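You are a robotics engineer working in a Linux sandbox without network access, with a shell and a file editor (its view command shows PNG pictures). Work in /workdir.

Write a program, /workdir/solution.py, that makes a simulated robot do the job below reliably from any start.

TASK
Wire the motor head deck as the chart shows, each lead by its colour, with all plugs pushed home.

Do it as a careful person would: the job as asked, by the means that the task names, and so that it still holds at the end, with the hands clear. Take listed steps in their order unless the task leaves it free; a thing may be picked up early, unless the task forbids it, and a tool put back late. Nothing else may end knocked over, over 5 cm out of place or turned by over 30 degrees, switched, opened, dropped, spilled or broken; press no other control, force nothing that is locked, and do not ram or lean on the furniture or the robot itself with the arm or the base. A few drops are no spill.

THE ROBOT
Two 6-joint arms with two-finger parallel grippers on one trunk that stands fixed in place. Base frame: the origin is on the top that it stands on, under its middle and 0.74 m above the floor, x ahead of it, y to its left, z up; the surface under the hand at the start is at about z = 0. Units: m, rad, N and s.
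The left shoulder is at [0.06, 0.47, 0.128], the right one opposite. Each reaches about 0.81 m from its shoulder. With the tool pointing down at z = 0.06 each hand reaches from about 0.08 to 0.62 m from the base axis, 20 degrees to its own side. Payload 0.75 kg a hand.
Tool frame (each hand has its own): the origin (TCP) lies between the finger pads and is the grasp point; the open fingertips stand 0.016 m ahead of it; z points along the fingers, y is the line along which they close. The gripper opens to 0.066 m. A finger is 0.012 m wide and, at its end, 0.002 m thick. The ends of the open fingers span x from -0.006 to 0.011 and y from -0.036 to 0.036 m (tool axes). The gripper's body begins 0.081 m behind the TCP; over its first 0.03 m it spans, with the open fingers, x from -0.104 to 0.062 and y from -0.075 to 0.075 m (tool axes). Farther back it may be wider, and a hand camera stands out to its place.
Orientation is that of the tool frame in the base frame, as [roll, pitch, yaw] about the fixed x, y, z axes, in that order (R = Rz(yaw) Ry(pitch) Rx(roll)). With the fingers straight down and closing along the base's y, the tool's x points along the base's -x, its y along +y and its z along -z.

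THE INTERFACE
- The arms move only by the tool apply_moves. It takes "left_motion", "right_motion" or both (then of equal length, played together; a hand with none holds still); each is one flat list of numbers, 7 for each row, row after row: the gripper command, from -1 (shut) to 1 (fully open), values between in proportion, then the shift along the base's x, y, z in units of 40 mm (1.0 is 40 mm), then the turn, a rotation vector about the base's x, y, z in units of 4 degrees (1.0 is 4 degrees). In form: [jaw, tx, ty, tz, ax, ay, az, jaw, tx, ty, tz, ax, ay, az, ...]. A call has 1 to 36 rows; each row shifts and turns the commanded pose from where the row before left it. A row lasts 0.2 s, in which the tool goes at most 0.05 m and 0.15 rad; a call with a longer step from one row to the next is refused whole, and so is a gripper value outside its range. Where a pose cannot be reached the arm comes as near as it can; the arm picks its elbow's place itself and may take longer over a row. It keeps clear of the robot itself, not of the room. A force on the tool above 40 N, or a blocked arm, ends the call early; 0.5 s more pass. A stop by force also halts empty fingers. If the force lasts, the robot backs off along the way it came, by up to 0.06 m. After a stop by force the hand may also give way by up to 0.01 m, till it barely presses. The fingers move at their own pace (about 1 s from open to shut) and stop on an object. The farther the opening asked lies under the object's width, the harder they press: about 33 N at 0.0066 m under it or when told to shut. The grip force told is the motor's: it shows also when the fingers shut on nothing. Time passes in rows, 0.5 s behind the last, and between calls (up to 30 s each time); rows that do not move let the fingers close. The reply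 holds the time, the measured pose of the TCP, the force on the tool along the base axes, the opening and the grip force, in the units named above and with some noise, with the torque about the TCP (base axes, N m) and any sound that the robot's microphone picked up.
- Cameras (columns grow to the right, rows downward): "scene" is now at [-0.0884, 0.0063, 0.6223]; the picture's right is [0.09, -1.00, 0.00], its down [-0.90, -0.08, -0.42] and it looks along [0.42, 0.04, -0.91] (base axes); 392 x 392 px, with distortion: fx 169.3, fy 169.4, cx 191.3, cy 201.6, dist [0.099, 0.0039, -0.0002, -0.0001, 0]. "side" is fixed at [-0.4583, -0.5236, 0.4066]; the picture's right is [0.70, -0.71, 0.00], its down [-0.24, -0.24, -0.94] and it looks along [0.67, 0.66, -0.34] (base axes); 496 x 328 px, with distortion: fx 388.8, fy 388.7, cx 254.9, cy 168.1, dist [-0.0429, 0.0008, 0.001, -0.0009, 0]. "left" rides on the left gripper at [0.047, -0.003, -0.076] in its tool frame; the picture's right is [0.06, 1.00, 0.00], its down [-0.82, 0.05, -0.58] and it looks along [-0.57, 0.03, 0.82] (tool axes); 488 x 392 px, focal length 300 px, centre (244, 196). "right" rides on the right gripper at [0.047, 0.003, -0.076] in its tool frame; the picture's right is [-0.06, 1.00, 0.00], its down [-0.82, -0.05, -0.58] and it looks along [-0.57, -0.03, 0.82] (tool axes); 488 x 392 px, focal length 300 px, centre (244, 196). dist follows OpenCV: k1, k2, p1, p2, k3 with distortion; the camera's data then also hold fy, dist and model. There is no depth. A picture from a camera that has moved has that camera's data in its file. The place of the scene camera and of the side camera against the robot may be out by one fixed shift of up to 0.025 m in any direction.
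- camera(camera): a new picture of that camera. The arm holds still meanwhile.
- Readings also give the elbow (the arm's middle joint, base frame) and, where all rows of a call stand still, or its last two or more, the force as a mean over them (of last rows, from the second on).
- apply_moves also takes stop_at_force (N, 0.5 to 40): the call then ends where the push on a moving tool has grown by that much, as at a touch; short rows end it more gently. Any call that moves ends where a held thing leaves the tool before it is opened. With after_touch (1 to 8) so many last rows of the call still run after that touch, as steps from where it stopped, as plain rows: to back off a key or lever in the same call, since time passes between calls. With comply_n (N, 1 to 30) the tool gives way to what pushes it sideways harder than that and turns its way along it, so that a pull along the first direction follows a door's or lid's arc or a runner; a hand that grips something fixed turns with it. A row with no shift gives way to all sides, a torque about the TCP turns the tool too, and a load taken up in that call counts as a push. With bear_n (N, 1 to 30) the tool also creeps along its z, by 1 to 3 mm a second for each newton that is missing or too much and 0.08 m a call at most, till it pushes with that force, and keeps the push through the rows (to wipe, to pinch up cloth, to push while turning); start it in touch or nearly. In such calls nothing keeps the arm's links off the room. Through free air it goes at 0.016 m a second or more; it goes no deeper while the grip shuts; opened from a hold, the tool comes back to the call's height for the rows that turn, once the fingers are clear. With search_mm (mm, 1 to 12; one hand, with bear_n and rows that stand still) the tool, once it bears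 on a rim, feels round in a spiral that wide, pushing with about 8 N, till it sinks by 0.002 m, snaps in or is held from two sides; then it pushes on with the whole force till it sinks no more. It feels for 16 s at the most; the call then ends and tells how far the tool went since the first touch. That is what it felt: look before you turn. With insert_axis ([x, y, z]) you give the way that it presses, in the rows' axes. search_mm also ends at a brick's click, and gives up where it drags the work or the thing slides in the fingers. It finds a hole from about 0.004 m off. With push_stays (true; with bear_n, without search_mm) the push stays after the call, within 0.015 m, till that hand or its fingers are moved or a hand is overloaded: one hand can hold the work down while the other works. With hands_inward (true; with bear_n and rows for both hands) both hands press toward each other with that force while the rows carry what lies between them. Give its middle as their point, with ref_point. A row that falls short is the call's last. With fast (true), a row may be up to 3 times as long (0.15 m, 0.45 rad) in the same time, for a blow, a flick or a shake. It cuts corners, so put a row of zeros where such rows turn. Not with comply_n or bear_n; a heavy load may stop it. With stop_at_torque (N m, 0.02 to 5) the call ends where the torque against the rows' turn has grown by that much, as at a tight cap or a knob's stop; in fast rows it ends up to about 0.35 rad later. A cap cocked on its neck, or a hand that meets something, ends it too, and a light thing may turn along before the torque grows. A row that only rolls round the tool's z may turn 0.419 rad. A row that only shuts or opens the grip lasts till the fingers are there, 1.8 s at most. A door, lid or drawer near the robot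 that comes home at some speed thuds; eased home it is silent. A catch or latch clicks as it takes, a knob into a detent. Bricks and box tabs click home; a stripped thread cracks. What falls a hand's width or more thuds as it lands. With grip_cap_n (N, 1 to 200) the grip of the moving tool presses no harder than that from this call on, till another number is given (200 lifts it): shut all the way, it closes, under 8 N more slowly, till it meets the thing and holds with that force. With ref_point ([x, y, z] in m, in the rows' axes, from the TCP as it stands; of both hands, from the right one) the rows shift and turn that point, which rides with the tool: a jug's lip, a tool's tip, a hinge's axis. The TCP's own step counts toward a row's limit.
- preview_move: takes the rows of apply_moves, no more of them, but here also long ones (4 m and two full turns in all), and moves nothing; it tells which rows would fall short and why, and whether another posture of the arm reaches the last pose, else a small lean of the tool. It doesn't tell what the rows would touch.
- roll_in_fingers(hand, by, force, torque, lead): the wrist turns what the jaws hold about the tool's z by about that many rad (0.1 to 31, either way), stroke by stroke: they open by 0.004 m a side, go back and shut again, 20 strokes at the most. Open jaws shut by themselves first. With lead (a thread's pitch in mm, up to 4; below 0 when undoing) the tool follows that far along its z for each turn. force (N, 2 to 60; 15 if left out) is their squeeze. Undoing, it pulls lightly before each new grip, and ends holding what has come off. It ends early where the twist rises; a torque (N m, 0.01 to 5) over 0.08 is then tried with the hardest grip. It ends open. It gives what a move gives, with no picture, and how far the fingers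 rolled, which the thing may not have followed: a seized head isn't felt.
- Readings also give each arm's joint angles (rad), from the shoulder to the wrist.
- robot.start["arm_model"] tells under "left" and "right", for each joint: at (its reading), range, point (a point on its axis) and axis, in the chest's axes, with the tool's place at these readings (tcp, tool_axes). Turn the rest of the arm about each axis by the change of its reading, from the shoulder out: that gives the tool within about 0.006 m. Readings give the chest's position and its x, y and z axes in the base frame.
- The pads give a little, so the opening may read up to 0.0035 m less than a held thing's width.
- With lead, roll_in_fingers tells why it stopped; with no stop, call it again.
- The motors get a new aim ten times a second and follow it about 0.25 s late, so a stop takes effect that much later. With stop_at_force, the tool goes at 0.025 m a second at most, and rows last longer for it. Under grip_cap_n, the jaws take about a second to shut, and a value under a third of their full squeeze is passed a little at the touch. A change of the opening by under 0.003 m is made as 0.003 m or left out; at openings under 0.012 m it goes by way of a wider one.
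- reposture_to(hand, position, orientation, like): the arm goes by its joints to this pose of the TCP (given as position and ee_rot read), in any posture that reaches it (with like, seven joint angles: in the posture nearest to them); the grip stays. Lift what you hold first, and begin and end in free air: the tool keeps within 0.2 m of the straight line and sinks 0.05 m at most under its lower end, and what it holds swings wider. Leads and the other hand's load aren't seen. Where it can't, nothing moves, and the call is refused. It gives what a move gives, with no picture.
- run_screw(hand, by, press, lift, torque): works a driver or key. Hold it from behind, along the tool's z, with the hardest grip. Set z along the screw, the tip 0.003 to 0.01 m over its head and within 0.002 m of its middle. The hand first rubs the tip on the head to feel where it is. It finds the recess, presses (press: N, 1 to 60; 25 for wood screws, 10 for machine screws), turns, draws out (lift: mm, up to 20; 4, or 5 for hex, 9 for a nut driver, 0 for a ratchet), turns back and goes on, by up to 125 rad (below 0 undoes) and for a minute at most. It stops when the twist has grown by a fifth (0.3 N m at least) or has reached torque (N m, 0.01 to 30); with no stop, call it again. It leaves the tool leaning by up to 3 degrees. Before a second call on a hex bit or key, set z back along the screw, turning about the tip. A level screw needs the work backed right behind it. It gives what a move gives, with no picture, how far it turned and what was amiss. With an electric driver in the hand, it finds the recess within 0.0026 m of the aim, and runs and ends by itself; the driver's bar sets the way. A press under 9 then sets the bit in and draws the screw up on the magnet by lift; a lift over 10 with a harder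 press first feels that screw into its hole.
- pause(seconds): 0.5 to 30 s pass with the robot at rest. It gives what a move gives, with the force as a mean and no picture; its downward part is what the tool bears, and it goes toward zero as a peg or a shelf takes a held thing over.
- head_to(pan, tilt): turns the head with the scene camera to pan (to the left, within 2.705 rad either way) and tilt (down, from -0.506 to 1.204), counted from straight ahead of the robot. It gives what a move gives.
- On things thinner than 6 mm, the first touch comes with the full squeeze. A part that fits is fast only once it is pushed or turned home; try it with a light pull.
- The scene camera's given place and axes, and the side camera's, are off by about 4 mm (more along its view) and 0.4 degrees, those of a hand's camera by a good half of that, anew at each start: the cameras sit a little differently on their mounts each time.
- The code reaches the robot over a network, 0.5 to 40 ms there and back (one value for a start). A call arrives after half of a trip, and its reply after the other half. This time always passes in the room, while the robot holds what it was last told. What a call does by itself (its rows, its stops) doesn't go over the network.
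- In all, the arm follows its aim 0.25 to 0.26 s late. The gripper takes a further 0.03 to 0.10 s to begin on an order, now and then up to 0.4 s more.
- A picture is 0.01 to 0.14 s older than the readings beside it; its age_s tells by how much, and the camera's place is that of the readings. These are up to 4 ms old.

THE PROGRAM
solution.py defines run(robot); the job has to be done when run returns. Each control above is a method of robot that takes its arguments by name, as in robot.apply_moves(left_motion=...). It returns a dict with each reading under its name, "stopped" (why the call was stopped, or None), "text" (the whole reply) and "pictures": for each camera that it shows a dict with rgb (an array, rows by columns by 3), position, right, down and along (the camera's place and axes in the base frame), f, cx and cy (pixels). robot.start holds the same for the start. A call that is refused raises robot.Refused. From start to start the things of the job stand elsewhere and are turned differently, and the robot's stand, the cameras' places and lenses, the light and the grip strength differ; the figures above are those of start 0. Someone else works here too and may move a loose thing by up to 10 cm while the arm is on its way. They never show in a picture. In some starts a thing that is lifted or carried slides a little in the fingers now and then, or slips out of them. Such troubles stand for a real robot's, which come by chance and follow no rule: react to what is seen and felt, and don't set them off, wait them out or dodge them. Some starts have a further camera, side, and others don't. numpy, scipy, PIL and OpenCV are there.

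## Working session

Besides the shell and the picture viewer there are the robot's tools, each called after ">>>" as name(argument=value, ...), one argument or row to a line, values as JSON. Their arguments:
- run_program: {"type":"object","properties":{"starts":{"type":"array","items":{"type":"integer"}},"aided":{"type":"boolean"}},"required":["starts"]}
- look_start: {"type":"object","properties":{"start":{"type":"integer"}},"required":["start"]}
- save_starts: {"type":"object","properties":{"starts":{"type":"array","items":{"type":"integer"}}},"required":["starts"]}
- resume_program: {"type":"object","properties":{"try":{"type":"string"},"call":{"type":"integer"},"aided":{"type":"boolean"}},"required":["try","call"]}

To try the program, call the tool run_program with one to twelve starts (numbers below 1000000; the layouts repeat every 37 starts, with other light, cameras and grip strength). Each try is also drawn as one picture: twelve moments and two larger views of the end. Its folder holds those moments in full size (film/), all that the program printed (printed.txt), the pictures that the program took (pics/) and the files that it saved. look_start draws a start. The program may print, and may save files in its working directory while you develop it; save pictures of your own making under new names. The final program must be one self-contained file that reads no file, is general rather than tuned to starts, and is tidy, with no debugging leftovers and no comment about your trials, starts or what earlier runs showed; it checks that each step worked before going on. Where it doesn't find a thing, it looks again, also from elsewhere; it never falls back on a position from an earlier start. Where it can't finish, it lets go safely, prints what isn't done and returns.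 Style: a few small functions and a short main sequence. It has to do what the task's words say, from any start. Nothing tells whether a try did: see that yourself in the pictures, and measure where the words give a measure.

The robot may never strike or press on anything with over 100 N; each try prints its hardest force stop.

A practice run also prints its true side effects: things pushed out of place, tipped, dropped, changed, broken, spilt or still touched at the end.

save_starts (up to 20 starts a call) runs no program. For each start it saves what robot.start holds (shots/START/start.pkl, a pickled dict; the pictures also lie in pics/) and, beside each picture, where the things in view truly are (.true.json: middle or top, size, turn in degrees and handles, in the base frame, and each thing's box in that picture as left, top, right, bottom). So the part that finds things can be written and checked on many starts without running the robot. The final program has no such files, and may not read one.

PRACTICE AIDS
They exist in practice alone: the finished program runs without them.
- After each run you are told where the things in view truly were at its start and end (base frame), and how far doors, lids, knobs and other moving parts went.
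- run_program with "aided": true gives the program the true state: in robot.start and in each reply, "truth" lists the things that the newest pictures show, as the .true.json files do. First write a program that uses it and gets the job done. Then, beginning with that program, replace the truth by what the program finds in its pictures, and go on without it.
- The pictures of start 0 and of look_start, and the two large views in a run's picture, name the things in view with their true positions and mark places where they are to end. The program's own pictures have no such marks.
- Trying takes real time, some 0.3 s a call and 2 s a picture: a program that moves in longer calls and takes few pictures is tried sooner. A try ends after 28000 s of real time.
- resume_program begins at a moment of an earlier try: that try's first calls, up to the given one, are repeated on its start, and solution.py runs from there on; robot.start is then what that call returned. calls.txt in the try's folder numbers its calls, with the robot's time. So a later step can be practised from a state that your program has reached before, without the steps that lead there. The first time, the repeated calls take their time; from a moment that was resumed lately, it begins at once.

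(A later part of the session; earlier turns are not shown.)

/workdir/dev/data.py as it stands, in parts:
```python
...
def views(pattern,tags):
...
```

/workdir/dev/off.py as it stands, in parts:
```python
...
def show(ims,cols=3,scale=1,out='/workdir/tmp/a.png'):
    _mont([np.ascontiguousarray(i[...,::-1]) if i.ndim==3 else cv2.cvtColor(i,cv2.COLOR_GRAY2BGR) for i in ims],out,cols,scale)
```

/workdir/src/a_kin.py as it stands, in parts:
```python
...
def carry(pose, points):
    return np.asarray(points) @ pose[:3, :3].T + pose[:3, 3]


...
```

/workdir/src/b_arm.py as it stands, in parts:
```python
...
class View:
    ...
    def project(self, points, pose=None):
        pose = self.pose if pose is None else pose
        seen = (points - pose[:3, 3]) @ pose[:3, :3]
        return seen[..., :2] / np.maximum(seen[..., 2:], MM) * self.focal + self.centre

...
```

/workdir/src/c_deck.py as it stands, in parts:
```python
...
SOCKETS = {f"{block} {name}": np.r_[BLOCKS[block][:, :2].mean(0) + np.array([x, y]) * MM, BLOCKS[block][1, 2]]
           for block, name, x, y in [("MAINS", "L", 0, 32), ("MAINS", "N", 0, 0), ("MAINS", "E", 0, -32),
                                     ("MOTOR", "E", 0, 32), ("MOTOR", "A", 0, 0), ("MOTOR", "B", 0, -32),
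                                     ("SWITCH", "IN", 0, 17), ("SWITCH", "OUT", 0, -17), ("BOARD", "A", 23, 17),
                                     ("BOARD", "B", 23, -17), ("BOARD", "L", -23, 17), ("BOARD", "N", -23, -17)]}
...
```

```bash
cd /workdir; cat src/e_see.py src/f_pick.py
```

```text
# ---------------------------------------------------------------- seeing the leads

PIN, BODY, CONE, THICK = np.array([14, 26, 8, 11]) * MM
PAD = np.array([-0.001, 0, 0.0115])
GRASP = 0.007
# Red over green, blue over green, and green, as logarithms relative to the bench top; then the spread of each.
TINTS = {"brown": [0.38, -0.11, -0.95, 0.16, 0.16, 0.5], "black": [-0.02, 0.1, -1.55, 0.14, 0.16, 0.5],
         "blue": [-0.45, 0.8, -0.85, 0.3, 0.28, 0.7], "green": [-0.8, -0.55, -0.5, 0.3, 0.35, 0.7],
         "red": [1.1, 0.08, -1.25, 0.3, 0.25, 0.7], "white": [-0.06, 0.22, 0.12, 0.12, 0.11, 0.35]}


def tints(rgb):
    r, g, b = cv2.split(np.log(cv2.GaussianBlur(rgb.astype("f4"), (0, 0), 0.6) + 12))
    return np.dstack([r - g, b - g, g])


def bench_tint(view):
    seen = tints(view.rgb)[free_part(view) > 0]
    return np.median(seen[seen[:, 2] >= np.median(seen[:, 2])], axis=0)


def likeness(relative, colour):
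    middle, spread = np.reshape(TINTS[colour], (2, 3))
    return np.exp(-0.5 * (((relative - middle) / spread) ** 2).sum(-1)).astype("f4")


def flat_grid(along, across, cell):
    x, y = np.meshgrid(np.arange(-along, along + cell / 2, cell), np.arange(-across, across + cell / 2, cell))
    return np.dstack([x, y, 0 * x])


def match_plugs(view, like, centre, reach, headings, cell):
    """Scores and poses of the lying plug's outline wherever it fits near the centre, the best first."""
    x, y, _ = np.moveaxis(flat_grid(0.03, 0.012, cell), 2, 0)
    half = np.interp(x, [-BODY / 2 - CONE, -BODY / 2, 1e-5 - BODY / 2, BODY / 2, BODY / 2 + 1e-5], [2 * MM, 3.5 * MM, THICK / 2, THICK / 2, -MM])
    shape, found = np.clip((half - abs(y)) / cell + 0.5, 0, 1).astype("f4"), []
    grid, middles = flat_grid(reach + 0.03, reach + 0.012, cell), flat_grid(reach, reach, cell)
    grain = (np.indices(grid.shape[:2]).sum(0) % 2 * 0.16).astype("f4")
    for heading in headings:
        pose = frame(turn(heading * Z), centre)
        scores = cv2.matchTemplate(sample(like, view.project(carry(pose, grid))) + grain, shape, cv2.TM_CCOEFF_NORMED)
        peaks = (scores > 0.5) & (scores == cv2.dilate(scores, np.ones((9, 9))))
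        found += [(score, pose @ frame(origin=middle)) for score, middle in zip(scores[peaks], middles[peaks])]
    return sorted(found, key=lambda item: -item[0])


def lying_plugs(view, colour, centre, reach):
    """The plugs of this colour that lie near the centre: the score and pose of each, with x toward the pin."""
    free, plugs = free_part(view), []
    like = likeness(tints(view.rgb) - bench_tint(view), colour) * free
    for score, pose in match_plugs(view, like, centre, reach, np.arange(24) * 15 * DEG, 1.5 * MM):
        whole = sample(free, view.project(carry(pose, flat_grid(0.024, 0.008, 0.008)))).all()
        if whole and len(plugs) < 4 and all(np.any(abs(carry(np.linalg.inv(other), pose[:3, 3])) > [0.025, 0.009, 1]) for _, other in plugs):
            headings = heading_of(pose) + np.arange(-10, 11, 2) * DEG
            plugs += match_plugs(view, like, pose[:3, 3], 3 * MM, np.r_[headings, headings + np.pi], 0.5 * MM)[:1]
    return plugs


def held_outline():
    """Points on a held plug's edges, measured from where it is gripped, with their weights: first its long edges, then its cross edges."""
    def line(start, end, count, weight):
        return np.c_[np.linspace(start, end, count) * MM + GRASP * X, np.full(count, weight / count)]

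    sides = [line((x0, s * y0, z), (x1, s * y1, z), 6, weight) for s in (-1, 1) for x0, y0, x1, y1, z, weight in (
        (11, 5.5, 3, 5.5, 4.3, 1), (20, 1.85, 24, 1.85, 0, 0.5), (-16, 3.4, -20, 2.6, 0, 0.3))]
    across = [line((x, -y, z), (x, y, z), 6, weight) for x, y, z, weight in (
        (13, 4, 4.3, 1.5), (-11.8, 4, 5.5, 0.25), (-13, 4, 4.3, 0.25), (27, 0.7, 0.3, 1.2))]
    return np.concatenate(sides), np.concatenate(across)


def held_pose(slant, shift):
    """Pose in the tool's axes of a plug's tip, x along the plug, when it is slanted and shifted from the middle of the pads."""
    axes = turn((np.pi / 2 - slant) * -Y) @ np.diag([1, -1, -1])
    return frame(axes, PAD + axes @ (shift + (GRASP + BODY / 2 + PIN) * X))


def edge_maps(view):
    """How clearly an upright and a level edge runs through each pixel."""
    light, maps = np.log(cv2.GaussianBlur(view.rgb.astype("f4"), (0, 0), 0.8) + 12), []
    for way, size in (((1, 0), (1, 9)), ((0, 1), (9, 1))):
        slope = np.linalg.norm(cv2.Sobel(light, -1, *way, scale=0.125), axis=2)
        maps.append(slope / (cv2.dilate(slope, np.ones(size)) + 0.03))
    return maps


def see_held(views, slants):
    """How well a plug's outline fits between the fingers in all these pictures, and its pose there."""
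    view, maps = views[0], np.mean(np.sqrt([edge_maps(view) for view in views]), axis=0) ** 2
    camera, best = np.linalg.inv(view.tool) @ view.pose, (0, 0, np.zeros(3))
    for cell, reach in ((0.7, (10, 4, 6)), (0.2, (4, 3, 5))):
        shifts, fits = best[2] + np.array(list(itertools.product(*(np.arange(-n, n + 1) for n in reach)))) * cell * MM, []
        for slant in slants:
            axes = held_pose(slant, 0 * X)[:3, :3]
            score = sum(sample(edges, view.project(PAD + (shifts[:, None] + part[:, :3]) @ axes.T, camera)) @ part[:, 3] for edges, part in zip(maps, held_outline()))
            score -= ((shifts / [0.012, 0.012, 0.006]) ** 2).sum(1)
            fits.append((score.max(), slant, shifts[score.argmax()]))
        best = max(fits, key=lambda fit: fit[0])
        slants = best[1] + np.arange(-4, 4.1, 1) * DEG
    see_held.shift = best[2]
    return best[0], held_pose(*best[1:])


# ---------------------------------------------------------------- taking up a plug

HAND = np.array([[x, side * y, z] for side in (-1, 0, 1) for x, y, z in (
    (-0.104, 0.035, -0.105), (-0.104, 0.035, -0.16), (-0.06, 0.04, -0.081), (0.062, 0.04, -0.081), (0.075, 0.04, -0.11),
    (-0.03, 0.075, -0.081), (0.03, 0.075, -0.081), (0.025, 0.03, -0.045), (-0.025, 0.03, -0.045))])


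def headroom(deck, pose):
    """How far the hand's body stays above the bench, the wired deck, the chart behind it and the camera's post."""
    places = carry(pose, HAND)
    x, y, z = carry(np.linalg.inv(deck), places).T
    tops = [(np.hypot(x, y) < DISC_RADIUS + 0.02) * 0.025, (abs(y) < 0.34) * np.clip(2 * (x - 0.125), 0, 0.26), (np.hypot(places[:, 0] + 0.14 * z, places[:, 1]) < 0.05) * 0.6]
    for (x0, y0, _), (x1, y1, top) in [*BLOCKS.values(), MOTOR_BODY]:
        tops.append(((x0 - 0.005 < x) & (x < x1 + 0.005) & (y0 - 0.005 < y) & (y < y1 + 0.005)) * (top + BODY))
    return (z - np.max(tops, axis=0)).min()


def pick_pose(arm, deck, plug, leans=(30, 22, 15, 8, 0, -10)):
    """The hand's pose with its fingertips on the bench on both sides of the lying plug, or None."""
    for twist, lean in itertools.product((0, 7, -7, 14, -14), leans):
        pose = hand_pose(heading_of(plug) + twist * DEG, lean * DEG, carry(plug, -GRASP * X), PAD)
        pose[2, 3] += plug[2, 3] - THICK / 2 - carry(pose, [[-0.006, 0, 0.016], [0.006, 0, 0.016]])[:, 2].min()
        if arm.reaches(pose) and arm.reaches(shifted(pose, 0.06 * Z)) and headroom(deck, pose) > 0.005:
            return pose


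def rise(arm, height):
    pose = arm.tool()
    if pose[2, 3] < height:
        arm.move(shifted(pose, (height - pose[2, 3]) * Z))


def travel(arm, pose, height):
    """Up to that height, over and down to the pose."""
    now = arm.tool()
    if not arm.move(*(shifted(end, (height - end[2, 3]) * Z) for end in (now, pose) if end[2, 3] < height - 0.005), pose):
        raise Trouble(f"the {arm.name} arm was stopped on its way")


def on_bench(deck, plug):
    x, y, _ = carry(np.linalg.inv(deck), plug[:3, 3])
    return np.hypot(x, y) > DISC_RADIUS + 0.004 and (x < 0.15 or abs(y) > 0.33)


def survey(arm, deck, place, colours):
    """Looks down on the bench at that place; gives the colour, score and pose of each loose plug that it sees."""
    arm.opening = OPEN
    travel(arm, looking_pose(arm, place * [1, 1, 0] + [-0.03, 0, 0.28], place * [1, 1, 0] + 0.02 * X, np.pi), 0.17)
    view = arm.look()
    keep(view=view.pose, tool=view.tool, tag="survey")
    middle = view.on_level([view.centre], THICK / 2)[0]
    return [(colour, score, plug) for colour in colours for score, plug in lying_plugs(view, colour, middle, 0.21) if score > 0.68 and on_bench(deck, plug)]


def search_places(deck):
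    return [np.array([x, deck[1, 3] + side * y, 0]) for x, y in ((0.12, 0.2), (0.27, 0.22), (0.38, 0.27), (0.26, 0.38)) for side in (1, -1)]


def take(arm, deck, colour, plug):
    """Looks at the lying plug from close by and grips it; gives its pose in the hand."""
    arm.opening = OPEN
    for _ in range(3):
        pose = pick_pose(arm, deck, plug)
        if pose is None:
            raise Trouble(f"the {colour} plug lies out of reach")
        travel(arm, shifted(pose, 0.07 * Z), 0.15 if np.linalg.norm((arm.tool() - pose)[:2, 3]) > 0.05 else 0)
        view = arm.look()
        keep(view=view.pose, tool=view.tool, tag="hover", colour=colour)
        near = [fit for fit in lying_plugs(view, colour, plug[:3, 3], 0.03) if fit[0] > 0.7]
        if not near:
            raise Trouble(f"the {colour} plug is not where it was")
        before, plug = plug, near[0][1]
        note(colour, "hover", round(near[0][0], 2), (plug - before)[:2, 3] / MM, carry(np.linalg.inv(deck), plug[:3, 3]) / MM, round(heading_of(plug) / DEG))
        if np.abs(plug - before).max() < 0.3 and np.linalg.norm((plug - before)[:3, 3]) < 0.012:
            break
    pose = pick_pose(arm, deck, plug)
    if pose is None:
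        raise Trouble(f"the {colour} plug lies out of reach")
    arm.opening = 0.024
    arm.settle(shifted(pose, 0.02 * Z), PAD, 1.5 * MM, 3)
    arm.move(pose, step=0.01, push=-2 * Z, point=PAD)
    note("down", (arm.tool() - pose)[:3, 3] / MM @ plug[:3, :3])
    arm.grip(0, 3)
    held = np.linalg.inv(arm.tool()) @ plug @ frame(origin=(PIN + BODY / 2) * X)
    rise(arm, 0.05)
    if not 0.0085 < arm.width < 0.0112:
        raise Trouble(f"the fingers did not get the {colour} plug alone")
    return frame(held_pose(slant_of(held), 0 * X)[:3, :3], held[:3, 3] * [1, 0, 1])


def slant_of(held):
    return np.arctan2(held[0, 0], held[2, 0])


def swing_poses(deck, held, slant, angle):
    """The hand's poses that keep the pin's tip at the foot of the rim while the plug turns in the fingers to that slant."""
    foot, length = carry(deck, level(angle) * (DISC_RADIUS + MM) + 0.002 * Z), PIN + BODY / 2 + GRASP
    now, pad = slant_of(held), held[:3, 3] - held[:3, 0] * length
    return [hand_pose(heading_of(deck) + angle + np.pi, (25 * DEG - b) / 3, foot, pad + length * np.array([np.sin(b), 0, np.cos(b)]))
            for b in np.linspace(now, slant, int(abs(now - slant) / (7 * DEG)) + 2)]


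def turn_upright(arm, deck, held, slant, angle):
    """With a light grip, sets the pin against the deck's rim and swings the hand over it; gives the plug's new pose in the hand."""
    swing, inward = swing_poses(deck, held, slant, angle), -deck[:3, :3] @ level(angle)
    start = shifted(swing[0], 0.002 * Z - 0.007 * inward)
    travel(arm, shifted(start, 0.03 * Z - 0.005 * inward), 0.08)
    arm.settle(start, held[:3, 3], 1.5 * MM, 3)
    arm.play(rest=1, grip_cap_n=8)
    arm.move(swing[0], *swing, push=3 * inward, point=held[:3, 3])
    note("swing", (arm.tool() - swing[-1])[:3, 3] / MM @ turn(heading_of(swing[0]) * Z), arm.reply[arm.name + "_ft_force"])
    arm.move(shifted(swing[-1], -0.008 * inward), push=0 * Z, grip_cap_n=200)
    views = []
    for back in (0.05, 0.075):
        arm.move(shifted(swing[-1], 0.03 * Z - back * inward + (back - 0.06) * np.cross(Z, inward)))
        views.append(arm.look())
        keep(view=views[-1].pose, tool=views[-1].tool, tag="pivoted", colour=arm.colour)
    if arm.width < 0.008:
        raise Trouble("the plug slipped out")
    score, held = see_held(views, np.arange(slant - 12 * DEG, slant_of(held) + 4 * DEG, 3 * DEG))
    note("pivoted", round(score, 1), round(slant_of(held) / DEG), held[:3, 3] / MM, see_held.shift / MM, "lean", round(np.arcsin(arm.tool()[2, 0]) / DEG, 1), true_plug(arm, arm.colour))
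    return held
```

```bash
cd /workdir; cat src/g_plug.py dev/log.py dev/f4.py dev/off.py dev/data.py dev/t4.py; cat build.sh
```

```text
# ---------------------------------------------------------------- plugging in

def socket_pose(arm, deck, socket, held):
    """The hand's pose that stands the held plug on the socket, or None."""
    place = carry(deck, SOCKETS[socket])
    for aside in sorted(range(-90, 91, 10), key=abs):
        pose = hand_pose(np.arctan2(*(arm.shoulder - place)[1::-1]) + aside * DEG, -slant_of(held), place, held[:3, 3])
        home = shifted(pose, -PIN * Z)
        if arm.reaches(home) and arm.reaches(shifted(pose, 0.07 * Z)) and headroom(deck, home) > 0:
            return pose


def best_slant(arm, deck, socket):
    for slant in np.arange(30, 52, 4) * DEG:
        if all(socket_pose(arm, deck, socket, held_pose(slant + change, 0 * X)) is not None for change in (-4 * DEG, 2 * DEG)):
            return slant
    raise Trouble(f"{socket} is out of the {arm.name} hand's reach")


def stand_up(arm, deck, socket, held):
    """Turns the plug in the fingers till it can be stood on the socket."""
    slant = best_slant(arm, deck, socket)
    angles = [angle for angle in np.radians([100, 85, 115, 75, 125, 160]) * arm.side
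              if all(arm.reaches(pose) and headroom(deck, pose) > 0 for pose in swing_poses(deck, held, slant, angle))]
    for angle in angles[:4]:
        held = turn_upright(arm, deck, held, slant, angle)
        if slant_of(held) < slant + 8 * DEG and socket_pose(arm, deck, socket, held) is not None:
            return held
    raise Trouble("the plug would not turn in the fingers")


def depth(arm, deck, socket, held):
    return carry(deck, SOCKETS[socket])[2] - carry(arm.tool(), held[:3, 3])[2]


def insert(arm, deck, socket, held):
    pose, tip = socket_pose(arm, deck, socket, held), held[:3, 3]
    travel(arm, shifted(pose, 0.02 * Z), pose[2, 3] + 0.07)
    arm.settle(shifted(pose, 0.005 * Z), tip, MM, 4)
    view = arm.look()
    keep(view=view.pose, tool=view.tool, tag="over", colour=arm.colour, socket=socket, held=held)
    note("over", socket, (carry(arm.tool(), tip) - carry(deck, SOCKETS[socket])) / MM, true_plug(arm, arm.colour))
    arm.play(rest=1, bear_n=12, search_mm=4, insert_axis=[0, 0, -1])
    note("searched", (carry(arm.tool(), tip) - carry(deck, SOCKETS[socket])) / MM, arm.reply.get(f"the {arm.name} tool went since the first touch"))
    view = arm.look()
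    keep(view=view.pose, tool=view.tool, tag="found", colour=arm.colour, socket=socket, held=held)
    note("   ", true_plug(arm, arm.colour))
    if depth(arm, deck, socket, held) < 0.004:
        rise(arm, pose[2, 3] + 0.02)
        raise Trouble(f"the pin did not find {socket}")
    home = shifted(arm.tool(), (depth(arm, deck, socket, held) - PIN) * Z)
    for force in (10, 15, 20, 25, 30):
        arm.move(home, home, push=-force * Z, point=tip)
        note("push", force, (carry(arm.tool(), tip) - carry(deck, SOCKETS[socket])) / MM, arm.reply[arm.name + "_ft_force"])
        if "snap" in arm.reply.get("heard", ""):
            break
    arm.move(arm.tool(), push=-2 * Z, point=tip)
    arm.grip(0.022, 1)
    view = arm.look()
    keep(view=view.pose, tool=view.tool, tag="home", colour=arm.colour, socket=socket, held=held)
    note("home", true_plug(arm, arm.colour))
    pose = arm.tool()
    arm.move(shifted(pose, 0.03 * Z - 0.02 * pose[:3, 2]), shifted(pose, 0.06 * Z - 0.04 * pose[:3, 2]))


def lay_down(arm, deck):
    """Puts what the hand may hold on the bench beside the deck."""
    if arm.opening == 0 and arm.width > 0.002:
        place = carry(deck, [-0.04, arm.side * 0.22, 0.045])
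        travel(arm, hand_pose(np.pi + arm.side * 30 * DEG, 15 * DEG, place), 0.15 if arm.tool()[2, 3] > 0.08 else 0.06)
    arm.grip(0.03, 1)
    rise(arm, 0.15)


def find_plug(arms, deck, colour, places):
    """Looks for a loose plug of this colour, first where that lead was seen last."""
    for place in [places[colour], *sorted(search_places(deck), key=lambda place: np.linalg.norm(place - places[colour]))]:
        arm = arms[int(place[1] < deck[1, 3])]
        make_way(arms, arm)
        found = sorted(survey(arm, deck, place, [colour]), key=lambda item: -item[1])
        if found:
            places[colour] = found[-1][2][:3, 3] if found[-1][1] > 0.8 else found[0][2][:3, 3]
            return arm, found[0][2]
    raise Trouble(f"no loose {colour} plug was found")


def make_way(arms, arm):
    for other in arms:
        if other is not arm and other.side * other.tool()[1, 3] < 0.3:
            rise(other, 0.18)
            park(other)


def connect(arms, deck, colour, socket, places):
    for _ in range(3):
        arm = None
        try:
            arm, plug = find_plug(arms, deck, colour, places)
            arm.colour = colour
            held = stand_up(arm, deck, socket, take(arm, deck, colour, plug))
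            insert(arm, deck, socket, held)
            return True
        except Trouble as trouble:
            note("TROUBLE", trouble)
            print(colour, socket, trouble)
            if arm is not None:
                lay_down(arm, deck)
    return False


# ---- development only
import pickle, traceback, time
np.set_printoptions(precision=2, suppress=True, linewidth=200)
LOG = []
CLOCK = [0]
NOTES = open("notes.txt", "w") if __name__ != "offline" else __import__("sys").stdout
def note(*a):
    print("%6.1f #%d" % (CLOCK[0], sum(1 for l in LOG if 'call' in l)), *a, file=NOTES, flush=True)
def keep(**k):
    LOG.append(k)
class Logged:
    def __init__(s, robot):
        s.robot, s.start, s.Refused, s.truth = robot, robot.start, robot.Refused, robot.start.get("truth")
    def __getattr__(s, name):
        def call(**k):
            r = getattr(s.robot, name)(**k)
            CLOCK[0] = r.get("t", CLOCK[0])
            if "truth" in r: s.truth = r["truth"]
            q = {a: b for a, b in r.items() if a != "pictures"}
            q["pictures"] = {c: {a: (cv2.imencode(".png", b)[1] if a == "rgb" else b) for a, b in p.items()} for c, p in (r.get("pictures") or {}).items()}
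            LOG.append(dict(call=name, args=k, reply=q))
            if name == "apply_moves" and (r["stopped"] or "out of reach" in r["text"] or "heard" in r):
                note("   !", (r["stopped"] or "")[:110], [(a, b) for a, b in r.items() if "reach" in a or a == "heard"])
            return r
        return call
def logged(main):
    def run(robot):
        t = time.time()
        try:
            main(Logged(robot))
        except Exception:
            traceback.print_exc(file=__import__("sys").stdout)
        print("wall %.0f cpu %.0f" % (time.time() - t, time.process_time()))
        pickle.dump(LOG, open("log.pkl", "wb"))
    return run
def keep_view(arm, tag, **k):
    v = arm.look(); keep(view=v.pose, tag=tag, tool=arm.tool(), **k); return v
def true_plug(arm, colour):
    P=[t for t in (arm.robot.truth or []) if t['name']==colour+' bullet plug']
    if not P: return None
    t=min(P,key=lambda t:np.linalg.norm(t['centre']-arm.tool()[:3,3]))
    return (np.array(t['centre'])/MM).round(), t.get('yaw'), t.get('tilt')
PLAN=[('green',('MOTOR E','MAINS E')),('brown',('MAINS L','SWITCH IN')),('black',('BOARD L','SWITCH OUT')),('white',('BOARD B','MOTOR B')),('red',('BOARD A','MOTOR A')),('blue',('MAINS N','BOARD N'))]
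def main(robot):
    arms=[Arm(robot,'left',1),Arm(robot,'right',-1)]
    for arm in arms: park(arm)
    deck=calibrate(arms,find_deck(robot))
    keep(deck=deck,errors=[a.errors for a in arms])
    places={}
    for arm in arms:
        make_way(arms,arm)
        seen=[x for place in search_places(deck) if (place[1]-deck[1,3])*arm.side>0 for x in survey(arm,deck,place,TINTS)]
        for c,s,p in seen:
            if s>places.get(c,(0,))[0]: places[c]=(s,p[:3,3])
    note(places)
    places={c:places.get(c,(0,deck[:3,3]+[0,0.2,0]))[1] for c in TINTS}
    for colour,sockets in PLAN:
        for socket in sockets:
            note('=====',colour,socket)
            connect(arms,deck,colour,socket,places)
    for arm in arms[::-1]:
        make_way(arms,arm); arm.opening=OPEN
        travel(arm,looking_pose(arm,deck[:3,3]+[-0.05,0.03*arm.side,0.3],deck[:3,3]+[0.0,0,0.04],np.pi),0.2); keep_view(arm,'final')
    park(arms[0])
run=logged(main)
import glob,sys
sys.path.insert(0,'/workdir'); sys.path.insert(0,'/workdir/dev')
_g=globals(); _n=__name__; __name__='offline'
for f in sorted(glob.glob('/workdir/src/[a-y]_*.py'))+['/workdir/dev/log.py']:
    exec(compile(open(f).read(),f,'exec'),_g)
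__name__=_n
from lg import *
from mont import mont as _mont
def show(ims,cols=3,scale=1,out='/workdir/tmp/a.png'):
    _mont([np.ascontiguousarray(i[...,::-1]) if i.ndim==3 else cv2.cvtColor(i,cv2.COLOR_GRAY2BGR) for i in ims],out,cols,scale)
from off import *
def views(pattern,tags):
    for r in sorted(glob.glob('/workdir/runs/'+pattern)):
        name=r.split('/')[-1]; L=load(name); deck=None
        for i,l in enumerate(L):
            if 'deck' in l: deck=l['deck']
            if l.get('tag') in tags:
                v=View(pic(L[i-1])); v.pose=l['view']; v.tool=l.get('tool'); v.deck=deck; v.run=name; v.info=l; v.things=things(L[i-1]); v.hand=L[i-1]['args']['camera']
                yield v
from data import *
np.set_printoptions(precision=1)
def truth_of(v,col):
    P=[t for t in v.things if t['name']==col+' bullet plug']
    return min(P,key=lambda t:np.linalg.norm(t['centre']-v.tool[:3,3])) if P else None
def cases(pattern):
  for run in sorted(glob.glob('/workdir/runs/'+pattern)):
    V=list(views(run.split('/')[-1],['pivoted','over','home']))
    off=[np.array(truth_of(v,v.info['colour'])['centre'])-carry(v.deck,SOCKETS[v.info['socket']]) for v in V if v.info['tag']=='home' and truth_of(v,v.info['colour'])]
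    off=np.median(off,0)*[1,1,0]
    for i,v in enumerate(V):
        if v.info['tag']=='pivoted' and V[i-1].info['tag']=='pivoted' and (i+1==len(V) or V[i+1].info['tag']!='pivoted' or V[i-2].info['tag']!='pivoted'):
            t=truth_of(v,v.info['colour']); b=c=None
            if t:
                b=t['tilt']-np.arcsin(v.tool[2,0])/DEG; c=carry(np.linalg.inv(v.tool),t['centre']-off)
                c=c+0.024*np.array([np.sin(b*DEG),0,np.cos(b*DEG)])
            o=V[i+1] if i+1<len(V) and V[i+1].info['tag']=='over' else None; co=None
            if o and t:
                t=truth_of(o,v.info['colour']); co=carry(np.linalg.inv(o.tool),t['centre']-off)+0.024*np.array([np.sin(b*DEG),0,np.cos(b*DEG)])
            yield V[i-1:i+1],o,b,c,co
def draw(v,h,txt):
    im=cv2.resize(v.rgb[30:210,194:294],None,fx=2,fy=2,interpolation=cv2.INTER_CUBIC)
    for part in held_outline():
        for p in carry(v.tool@h,part[:,:3]-(GRASP+0.027)*X): cv2.circle(im,tuple(((v.project(p)-[194,30]+0.5)*2-0.5).round().astype(int)),1,(255,0,255),-1)
    cv2.putText(im,txt,(2,14),0,0.55,(255,0,255),2); return im
if __name__=='__main__':
  ims=[]
  for vs,o,b,c,co in cases(sys.argv[1]):
    s,h=see_held(vs,np.arange(18,65,3)*DEG)
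    if b is not None: print('%-5s %.1f b %.0f true %.0f'%(vs[0].info['colour'],s,slant_of(h)/DEG,b),'tip',h[:3,3]/MM,'err',(h[:3,3]-c)/MM,'over-piv',None if co is None else (co-c)/MM)
    ims.append(draw(vs[1],h,'%.1f b%.0f t%.0f'%(s,slant_of(h)/DEG,b or 0)))
  show(ims[:27],9,0.8)
#!/bin/bash
# build.sh extra files...: core modules + extras -> solution.py
cd /workdir; cat src/[a-y]_*.py "$@" > solution.py; python3 -m py_compile solution.py
```

```bash
cd /workdir; ls runs/018_start2 runs/018_start2/film | head -40; cut -c1-190 runs/018_start44/notes.txt | sed -n 17,175p
```

```text
runs/018_start2:
calls.txt
film
film.png
log.pkl
notes.txt
pics
printed.txt
solution.py

runs/018_start2/film:
00_0s.png
01_32s.png
02_61s.png
03_96s.png
04_142s.png
05_177s.png
06_261s.png
07_325s.png
08_461s.png
09_642s.png
10_717s.png
11_842s.png
  81.4 #54 {'brown': (np.float32(0.91783196), array([0.25, 0.19, 0.01])), 'blue': (np.float32(0.9271615), array([0.24, 0.28, 0.01])), 'green': (np.float32(0.9307339), array([0.3 , 0.4 , 0.01
  81.4 #54 ===== green MOTOR E
  84.8 #58 green hover 0.94 [-0.97 -0.26] [-62.3  431.38   5.5 ] -165
  87.8 #61 down [ 0.92 -0.47 -1.1 ]
  98.9 #67 swing [-0.77  1.41 -2.36] [1.6, -1.2, -0.9]
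 102.0 #72 pivoted 5.0 33 [15.89  0.7  41.19] [ 0.1 -0.7 -2. ] lean -1.5 (array([313., 236.,  57.]), 11.0, 30)
 108.6 #75 over MOTOR E [-0.16  0.63  5.28] (array([366.,  90.,  87.]), -140.0, 2)
 112.0 #76    ! stopped in row 1 (left hand): it sank and bears again, or is held from two sides; the commanded pose is now th []
 112.0 #76 searched [  2.89  -2.41 -13.12] [0.0016, -0.0012, -0.0099]
 112.0 #77     (array([369.,  88.,  68.]), -140.0, 2)
 113.0 #78 push 10 [  3.66  -2.53 -15.77] [0.3, 1.2, 13.3]
 113.9 #79 push 15 [  3.54  -2.57 -15.83] [4.1, -2.7, 13.9]
 114.8 #80    !  [('heard', 'snap')]
 114.8 #80 push 20 [  3.11  -3.   -17.54] [2.3, -3.3, 19.4]
 116.8 #83 home (array([370.,  88.,  64.]), -139.0, 1)
 118.2 #84 ===== green MAINS E
 128.6 #94 green hover 0.8 [-1.6   0.77] [ 34.67 169.26   5.5 ] 116
 132.3 #98 down [1.16 1.85 1.71]
 145.1 #104 swing [-5.78 -0.87 -1.52] [0.8, 0.6, -1.1]
 147.8 #109 pivoted 5.2 43 [21.29  0.7  35.84] [-1.  -0.7 -0.3] lean -2.2 (array([312., 233.,  60.]), 101.0, 39)
 153.9 #115 swing [-4.13 -1.56 -3.68] [2.1, 0.7, -1.5]
 157.0 #120 pivoted 5.3 37 [18.48  0.3  37.52] [-1.5 -0.3 -0.1] lean -1.6 (array([374., 233.,  63.]), 86.0, 33)
 166.3 #126 over MAINS E [0.11 0.4  3.15] (array([297.,  43.,  71.]), -80.0, 2)
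 182.1 #127    ! stopped in row 1 (left hand): it sank and bears again, or is held from two sides; the commanded pose is now th []
 182.1 #127 searched [  1.64  -3.83 -10.6 ] [-0.0049, 0.0046, -0.0077]
 182.1 #128     (array([297.,  41.,  57.]), -79.0, 4)
 183.1 #129 push 10 [  1.13  -3.84 -10.87] [-1.8, -0.4, 14.8]
 184.0 #130 push 15 [  1.6   -4.05 -10.45] [-1.8, 5.5, 19.0]
 184.9 #131 push 20 [  1.17  -3.76 -11.36] [-2.1, -0.5, 20.6]
 185.8 #132 push 25 [  0.73  -4.14 -12.43] [-0.6, -3.4, 24.5]
 186.7 #133 push 30 [  1.2   -4.7  -11.74] [-1.1, 0.4, 30.9]
 189.0 #136 home (array([298.,  40.,  55.]), -79.0, 1)
 190.3 #137 ===== brown MAINS L
 197.0 #141 brown hover 0.92 [-0.5 -1. ] [-81.73 193.62   5.5 ] 180
 199.8 #144 down [-0.15 -0.38 -1.3 ]
 211.3 #152 swing [-2.15 -0.42 -2.58] [2.1, -0.6, -1.2]
 214.4 #157 pivoted 4.6 24 [12.56  1.2  45.64] [ 2.7 -1.2 -1.5] lean -2.2 (array([309., 235.,  56.]), 11.0, 32)
 223.3 #163 over MAINS L [2.   0.15 4.9 ] (array([296., 106.,  75.]), -145.0, 11)
 241.6 #164 searched [  2.79  -3.94 -10.5 ] [-0.0002, -0.0012, -0.0042]
 241.6 #165     (array([296., 105.,  61.]), -148.0, 29)
 242.6 #166 push 10 [  9.15 -13.63 -28.47] [-4.5, 1.7, 27.5]
 243.5 #167 push 15 [  9.29 -13.81 -28.37] [-2.5, -2.8, 20.0]
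 244.4 #168 push 20 [  9.32 -13.51 -28.48] [-4.1, -2.5, 25.2]
 245.3 #169 push 25 [  9.15 -13.63 -28.47] [-3.2, -1.8, 30.3]
 246.3 #170 push 30 [  9.   -14.14 -28.17] [-2.1, -5.5, 33.5]
 247.2 #171    ! stopped in row 2 (left hand): the force on the tool passed its limit at 49 N (the readings are from after the  []
 248.1 #173 home (array([299.,  98.,  50.]), -131.0, 68)
 249.4 #174 ===== brown SWITCH IN
 253.4 #176 TROUBLE the brown plug lies out of reach
 256.1 #179 TROUBLE the brown plug lies out of reach
 258.8 #182 TROUBLE the brown plug lies out of reach
 260.2 #183 ===== black BOARD L
 265.8 #188 black hover 0.88 [-0.26 -0.97] [  10.06 -182.85    5.5 ] 165
 267.9 #190 down [-0.05  1.4  -0.39]
 279.4 #196 swing [-0.06 -1.4  -1.4 ] [0.1, 0.1, -0.2]
 282.4 #201 pivoted 4.9 33 [15.3 -0.2 39.9] [-1.3  0.2 -1.8] lean -1.5 (array([ 283., -229.,   57.]), 171.0, 29)
 294.6 #208 over BOARD L [ 2.21 -1.44  6.13] (array([307., -57.,  73.]), -40.0, 3)
 313.4 #209 searched [ 6.97  7.27 -3.02] [0.001, 0.0001, -0.0002]
 313.4 #210     (array([311., -50.,  64.]), -39.0, 2)
 314.1 #211 TROUBLE the pin did not find BOARD L
 330.6 #218 black hover 0.79 [ 0.47 -2.46] [  -0.42 -224.7     5.5 ] -2
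 334.9 #222    ! stopped in row 1 (right hand): the force on the tool passed its limit at 44 N (the readings are from after the []
 334.9 #222 down [-2.48 -3.91 -1.27]
 337.3 #224 TROUBLE the fingers did not get the black plug alone
 356.4 #232 TROUBLE the black plug is not where it was
 358.9 #234 ===== black SWITCH OUT
 369.6 #238 TROUBLE the black plug is not where it was
 382.6 #244 TROUBLE the black plug is not where it was
 395.6 #250 TROUBLE the black plug is not where it was
 397.9 #252 ===== white BOARD B
 403.8 #256 white hover 0.91 [-0.74  0.84] [-133.18 -278.25    5.5 ] -165
 406.6 #259 down [ 0.19  1.6  -0.63]
 419.3 #267 swing [-2.31 -1.11 -1.46] [0.9, -0.5, -0.4]
 421.9 #272 pivoted 5.1 35 [16.58 -0.3  37.65] [-2.5  0.3 -0.6] lean -1.6 None
 431.0 #276 over BOARD B [-0.12 -0.19  4.2 ] None
 448.6 #277 searched [ 0.7   1.72 -1.87] [0.0001, -0.0013, -0.0009]
 448.6 #278     None
 449.4 #279 TROUBLE the pin did not find BOARD B
 460.2 #286 white hover 0.93 [-1.77 -0.94] [-117.2  -233.77    5.5 ] -146
 463.7 #290 down [ 0.02 -0.31  1.16]
 475.3 #296 swing [ 0.17  0.06 -2.22] [2.3, 0.1, 0.6]
 478.4 #301 pivoted 4.6 27 [13.98 -0.9  40.46] [-1.4  0.9  0.2] lean -1.8 None
 487.0 #307 over BOARD B [ 0.82 -1.    5.26] None
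 497.0 #308    ! stopped in row 1 (right hand): it sank and bears again, or is held from two sides; the commanded pose is now t []
 497.0 #308 searched [ 4.29  0.89 -8.17] [-0.0018, -0.0063, -0.0086]
 497.0 #309     None
 497.9 #310 push 10 [ 3.95  1.93 -8.36] [4.2, 0.2, 1.3]
 498.8 #311 push 15 [ 4.08  1.82 -8.37] [4.6, -1.4, 8.0]
 499.8 #312 push 20 [ 4.13  1.78 -8.37] [5.6, -1.6, 14.2]
 500.7 #313 push 25 [  3.41   1.27 -10.33] [6.2, 0.2, 18.5]
 501.6 #314 push 30 [  3.27   0.7  -12.76] [6.2, 1.6, 22.0]
 503.4 #317 home None
 504.8 #318 ===== white MOTOR B
 511.0 #322 white hover 0.91 [-0.18  0.68] [ -28.47 -232.04    5.5 ] 150
 513.9 #325 down [-0.18 -0.4   9.5 ]
 515.9 #327    ! stopped in row 1 (right hand): the held thing left the tool; the commanded pose is now the measured one []
 515.9 #327 TROUBLE the fingers did not get the white plug alone
 522.6 #333 white hover 0.91 [-0.87  0.5 ] [ -26.42 -227.35    5.5 ] 150
 526.4 #337 down [-0.63  1.21  0.79]
 537.2 #344 swing [-0.45 -0.06 -1.51] [0.7, 0.5, -1.1]
 540.3 #349 pivoted 4.9 32 [15.87  0.   40.58] [-0.4  0.  -1.1] lean -1.5 None
 549.3 #355 over MOTOR B [-0.57 -0.95  2.9 ] None
 562.9 #356    ! stopped in row 1 (right hand): it sank and bears again, or is held from two sides; the commanded pose is now t []
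 562.9 #356 searched [ 6.43  6.67 -7.07] [0.0034, 0.0008, -0.0051]
 562.9 #357     None
 563.9 #358 push 10 [ 6.42  7.07 -8.31] [-0.4, -2.9, 14.6]
 564.8 #359 push 15 [ 6.33  6.95 -7.97] [-3.6, -5.4, 16.4]
 565.7 #360 push 20 [ 6.1   7.08 -7.98] [-1.6, -4.1, 23.7]
 566.6 #361 push 25 [ 6.47  7.12 -8.93] [-2.6, -5.1, 29.6]
 567.5 #362 push 30 [ 6.91  6.86 -8.92] [-2.7, -5.9, 36.8]
 569.4 #365 home None
 570.7 #366 ===== red BOARD A
 575.4 #370 red hover 0.93 [0.57 0.54] [-227.22 -155.68    5.5 ] -176
 579.1 #374 down [ 0.55  1.55 -1.06]
 590.6 #382 swing [-7.2   1.76  0.46] [0.6, -0.8, -1.3]
 593.7 #387 pivoted 4.7 32 [17.16 -0.5  40.37] [0.1 0.5 0.1] lean -2.7 (array([ 279., -231.,   59.]), 170.0, 48)
 602.4 #393 over BOARD A [-0.33 -0.49  3.71] (array([350., -57.,  69.]), -34.0, 20)
 620.5 #394 searched [  3.06   6.05 -11.98] [0.0009, 0.0041, -0.0088]
 620.5 #395     (array([351., -53.,  57.]), -35.0, 47)
 621.5 #396 push 10 [  8.08  13.35 -19.6 ] [-6.0, -9.7, 30.5]
 622.4 #397 push 15 [  8.01  13.89 -19.35] [-5.7, -8.7, 30.7]
 623.3 #398 push 20 [  7.88  14.28 -19.36] [-5.6, -8.0, 32.9]
 624.4 #399    ! stopped in row 2 (right hand): the force on the tool passed its limit at 40 N (the readings are from after the []
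 624.4 #399 push 25 [  7.01  14.58 -19.23] [-3.4, -4.5, 4.9]
 625.6 #400 push 30 [  2.62   9.94 -20.03] [9.0, 16.4, 21.3]
 627.6 #403 home (array([348., -52.,  48.]), -27.0, 75)
 628.9 #404 ===== red MOTOR A
 635.6 #408 red hover 0.91 [-2.48  1.09] [ -83.57 -157.73    5.5 ] -133
 638.4 #411 down [0.12 0.18 0.18]
 651.9 #419 swing [-4.76  0.71 -2.7 ] [2.0, 0.7, -1.7]
 654.5 #424 pivoted 4.5 29 [16.64 -1.4  43.11] [2.2 1.4 0.1] lean -2.5 (array([ 281., -225.,   65.]), 171.0, 22)
 661.1 #427 over MOTOR A [-0.02 -0.13  5.94] (array([362.,  47.,  96.]), -31.0, 1)
 665.4 #428    ! stopped in row 1 (right hand): it sank and bears again, or is held from two sides; the commanded pose is now t []
 665.4 #428 searched [ 3.44  7.19 -9.8 ] [0.0001, 0.0015, -0.007]
 665.4 #429     (array([364.,  54.,  79.]), -30.0, 2)
 666.4 #430 push 10 [  3.71   6.86 -11.36] [1.2, 5.3, 15.1]
 667.3 #431 push 15 [  2.95   6.94 -11.78] [0.5, -0.2, 18.2]
 668.2 #432 push 20 [  2.95   6.94 -11.78] [1.1, 1.5, 25.5]
 669.1 #433 push 25 [  2.94   6.95 -11.78] [1.1, 1.1, 30.5]
 670.0 #434 push 30 [  2.75   6.61 -12.47] [1.9, 1.9, 33.0]
 671.9 #437 home (array([353.,  22.,  65.]), -61.0, 61)
 673.2 #438 ===== blue MAINS N
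 680.9 #444 blue hover 0.94 [-1.    0.03] [-117.7  312.5    5.5] -176
 685.0 #448 down [ 1.38 -0.89  1.28]
 696.5 #455 swing [ 0.9   0.58 -2.96] [0.9, -0.8, -1.2]
 699.6 #460 pivoted 4.4 19 [ 8.84  0.5  44.39] [ 0.3 -0.5 -1.4] lean -1.9 (array([312., 238.,  56.]), 11.0, 27)
 708.4 #466 over MAINS N [-0.52 -0.    4.77] (array([296.,  72.,  72.]), -148.0, 10)
 726.5 #467 searched [-2.2  -2.17 -8.59] [-0.002, 0.0011, -0.0056]
 726.5 #468     (array([293.,  74.,  60.]), -150.0, 37)
 727.4 #469 push 10 [  3.21 -11.16 -24.51] [-1.7, -2.9, 24.3]
 728.3 #470 push 15 [  3.02 -10.82 -24.85] [-2.8, -2.8, 22.4]
 729.2 #471 push 20 [  3.02 -10.82 -24.85] [-1.3, -5.9, 27.0]
 730.2 #472 push 25 [  3.15 -10.79 -24.82] [0.9, -5.8, 28.9]
 731.1 #473 push 30 [  3.36 -11.39 -25.24] [0.5, -6.8, 31.8]
 732.1 #474    ! stopped in row 2 (left hand): the force on the tool passed its limit at 42 N (the readings are from after the  []
 733.0 #476 home (array([302.,  70.,  50.]), -151.0, 68)
 734.3 #477 ===== blue BOARD N
 741.9 #481 blue hover 0.93 [-0.43 -0.25] [-95.73 225.56   5.5 ] 120
 744.2 #483 down [ 2.29  0.81 -1.45]
```

View /workdir/runs/018_start2/film.png

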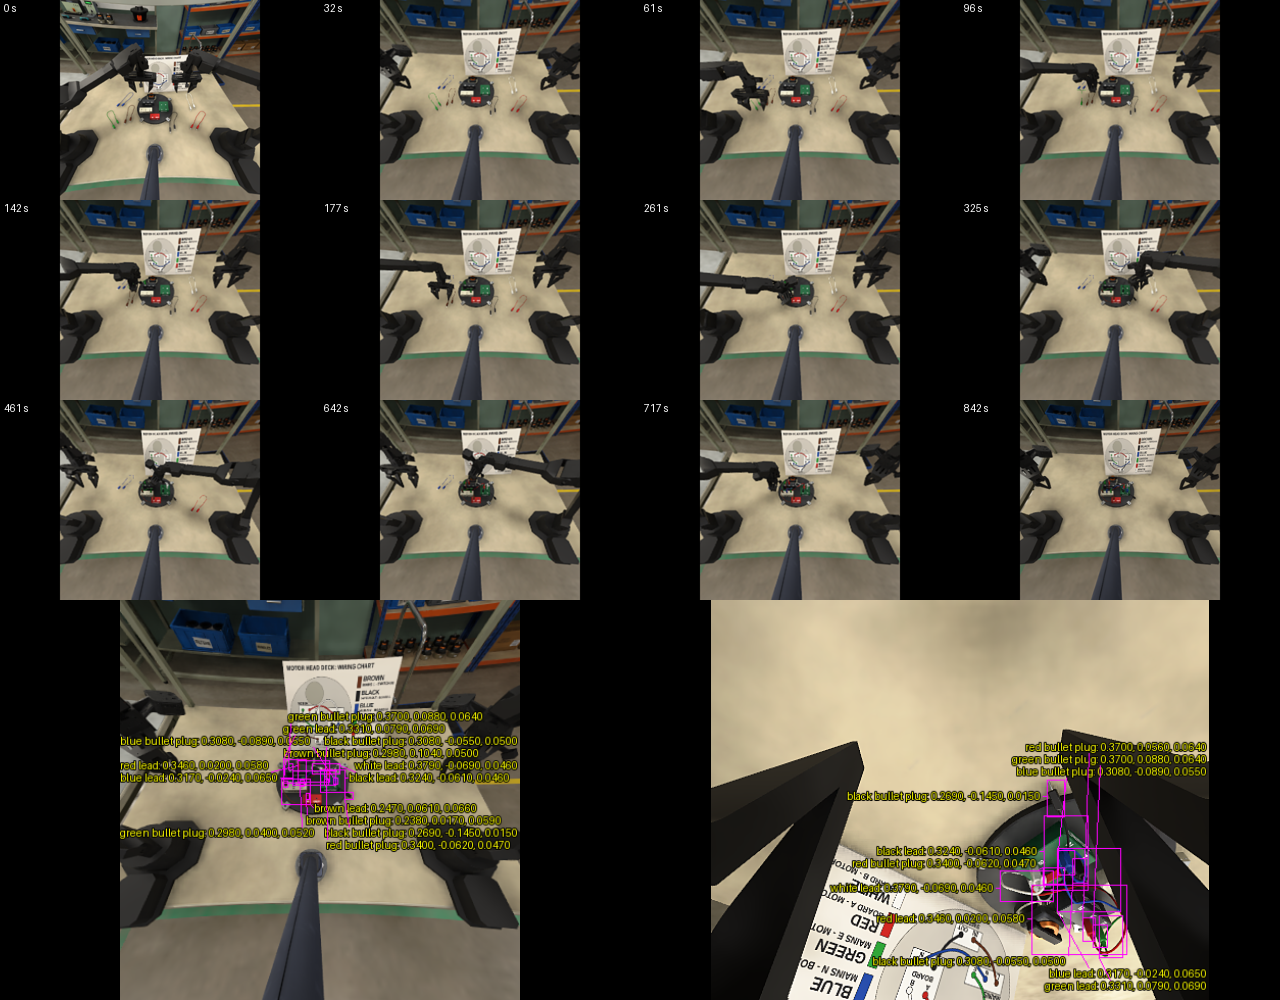

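```bash
cd /workdir/dev; cat lg.py; cat > t5.py <<'E'
from data import *
ims=[]
for v in views(sys.argv[1],sys.argv[2].split(',')):
    im=v.rgb.copy()
    if 'socket' in v.info:
        p=v.project(carry(v.deck,SOCKETS[v.info['socket']])); cv2.circle(im,tuple(p.round().astype(int)),9,(255,0,255),1)
    im=im[0:260,114:374].copy(); cv2.putText(im,v.info.get('colour','')+' '+v.info.get('socket',''),(2,254),0,0.55,(255,0,255),2)
    ims.append(im)
print(len(ims)); show(ims[int(sys.argv[3]):int(sys.argv[4])],6,1)
E
python3 t5.py '018*' over 0 24
```

```text
import pickle,cv2,numpy as np
np.set_printoptions(precision=2,suppress=True,linewidth=200)
def load(run):
    L=pickle.load(open(f'/workdir/runs/{run}/log.pkl','rb'))
    return L
def pic(l):
    c,p=next(iter(l['reply']['pictures'].items())); p=dict(p); p['rgb']=cv2.imdecode(p['rgb'],1); return p
def things(l):
    t=l['reply'].get('truth') or []
    return t['things'] if isinstance(t,dict) else t
24
```

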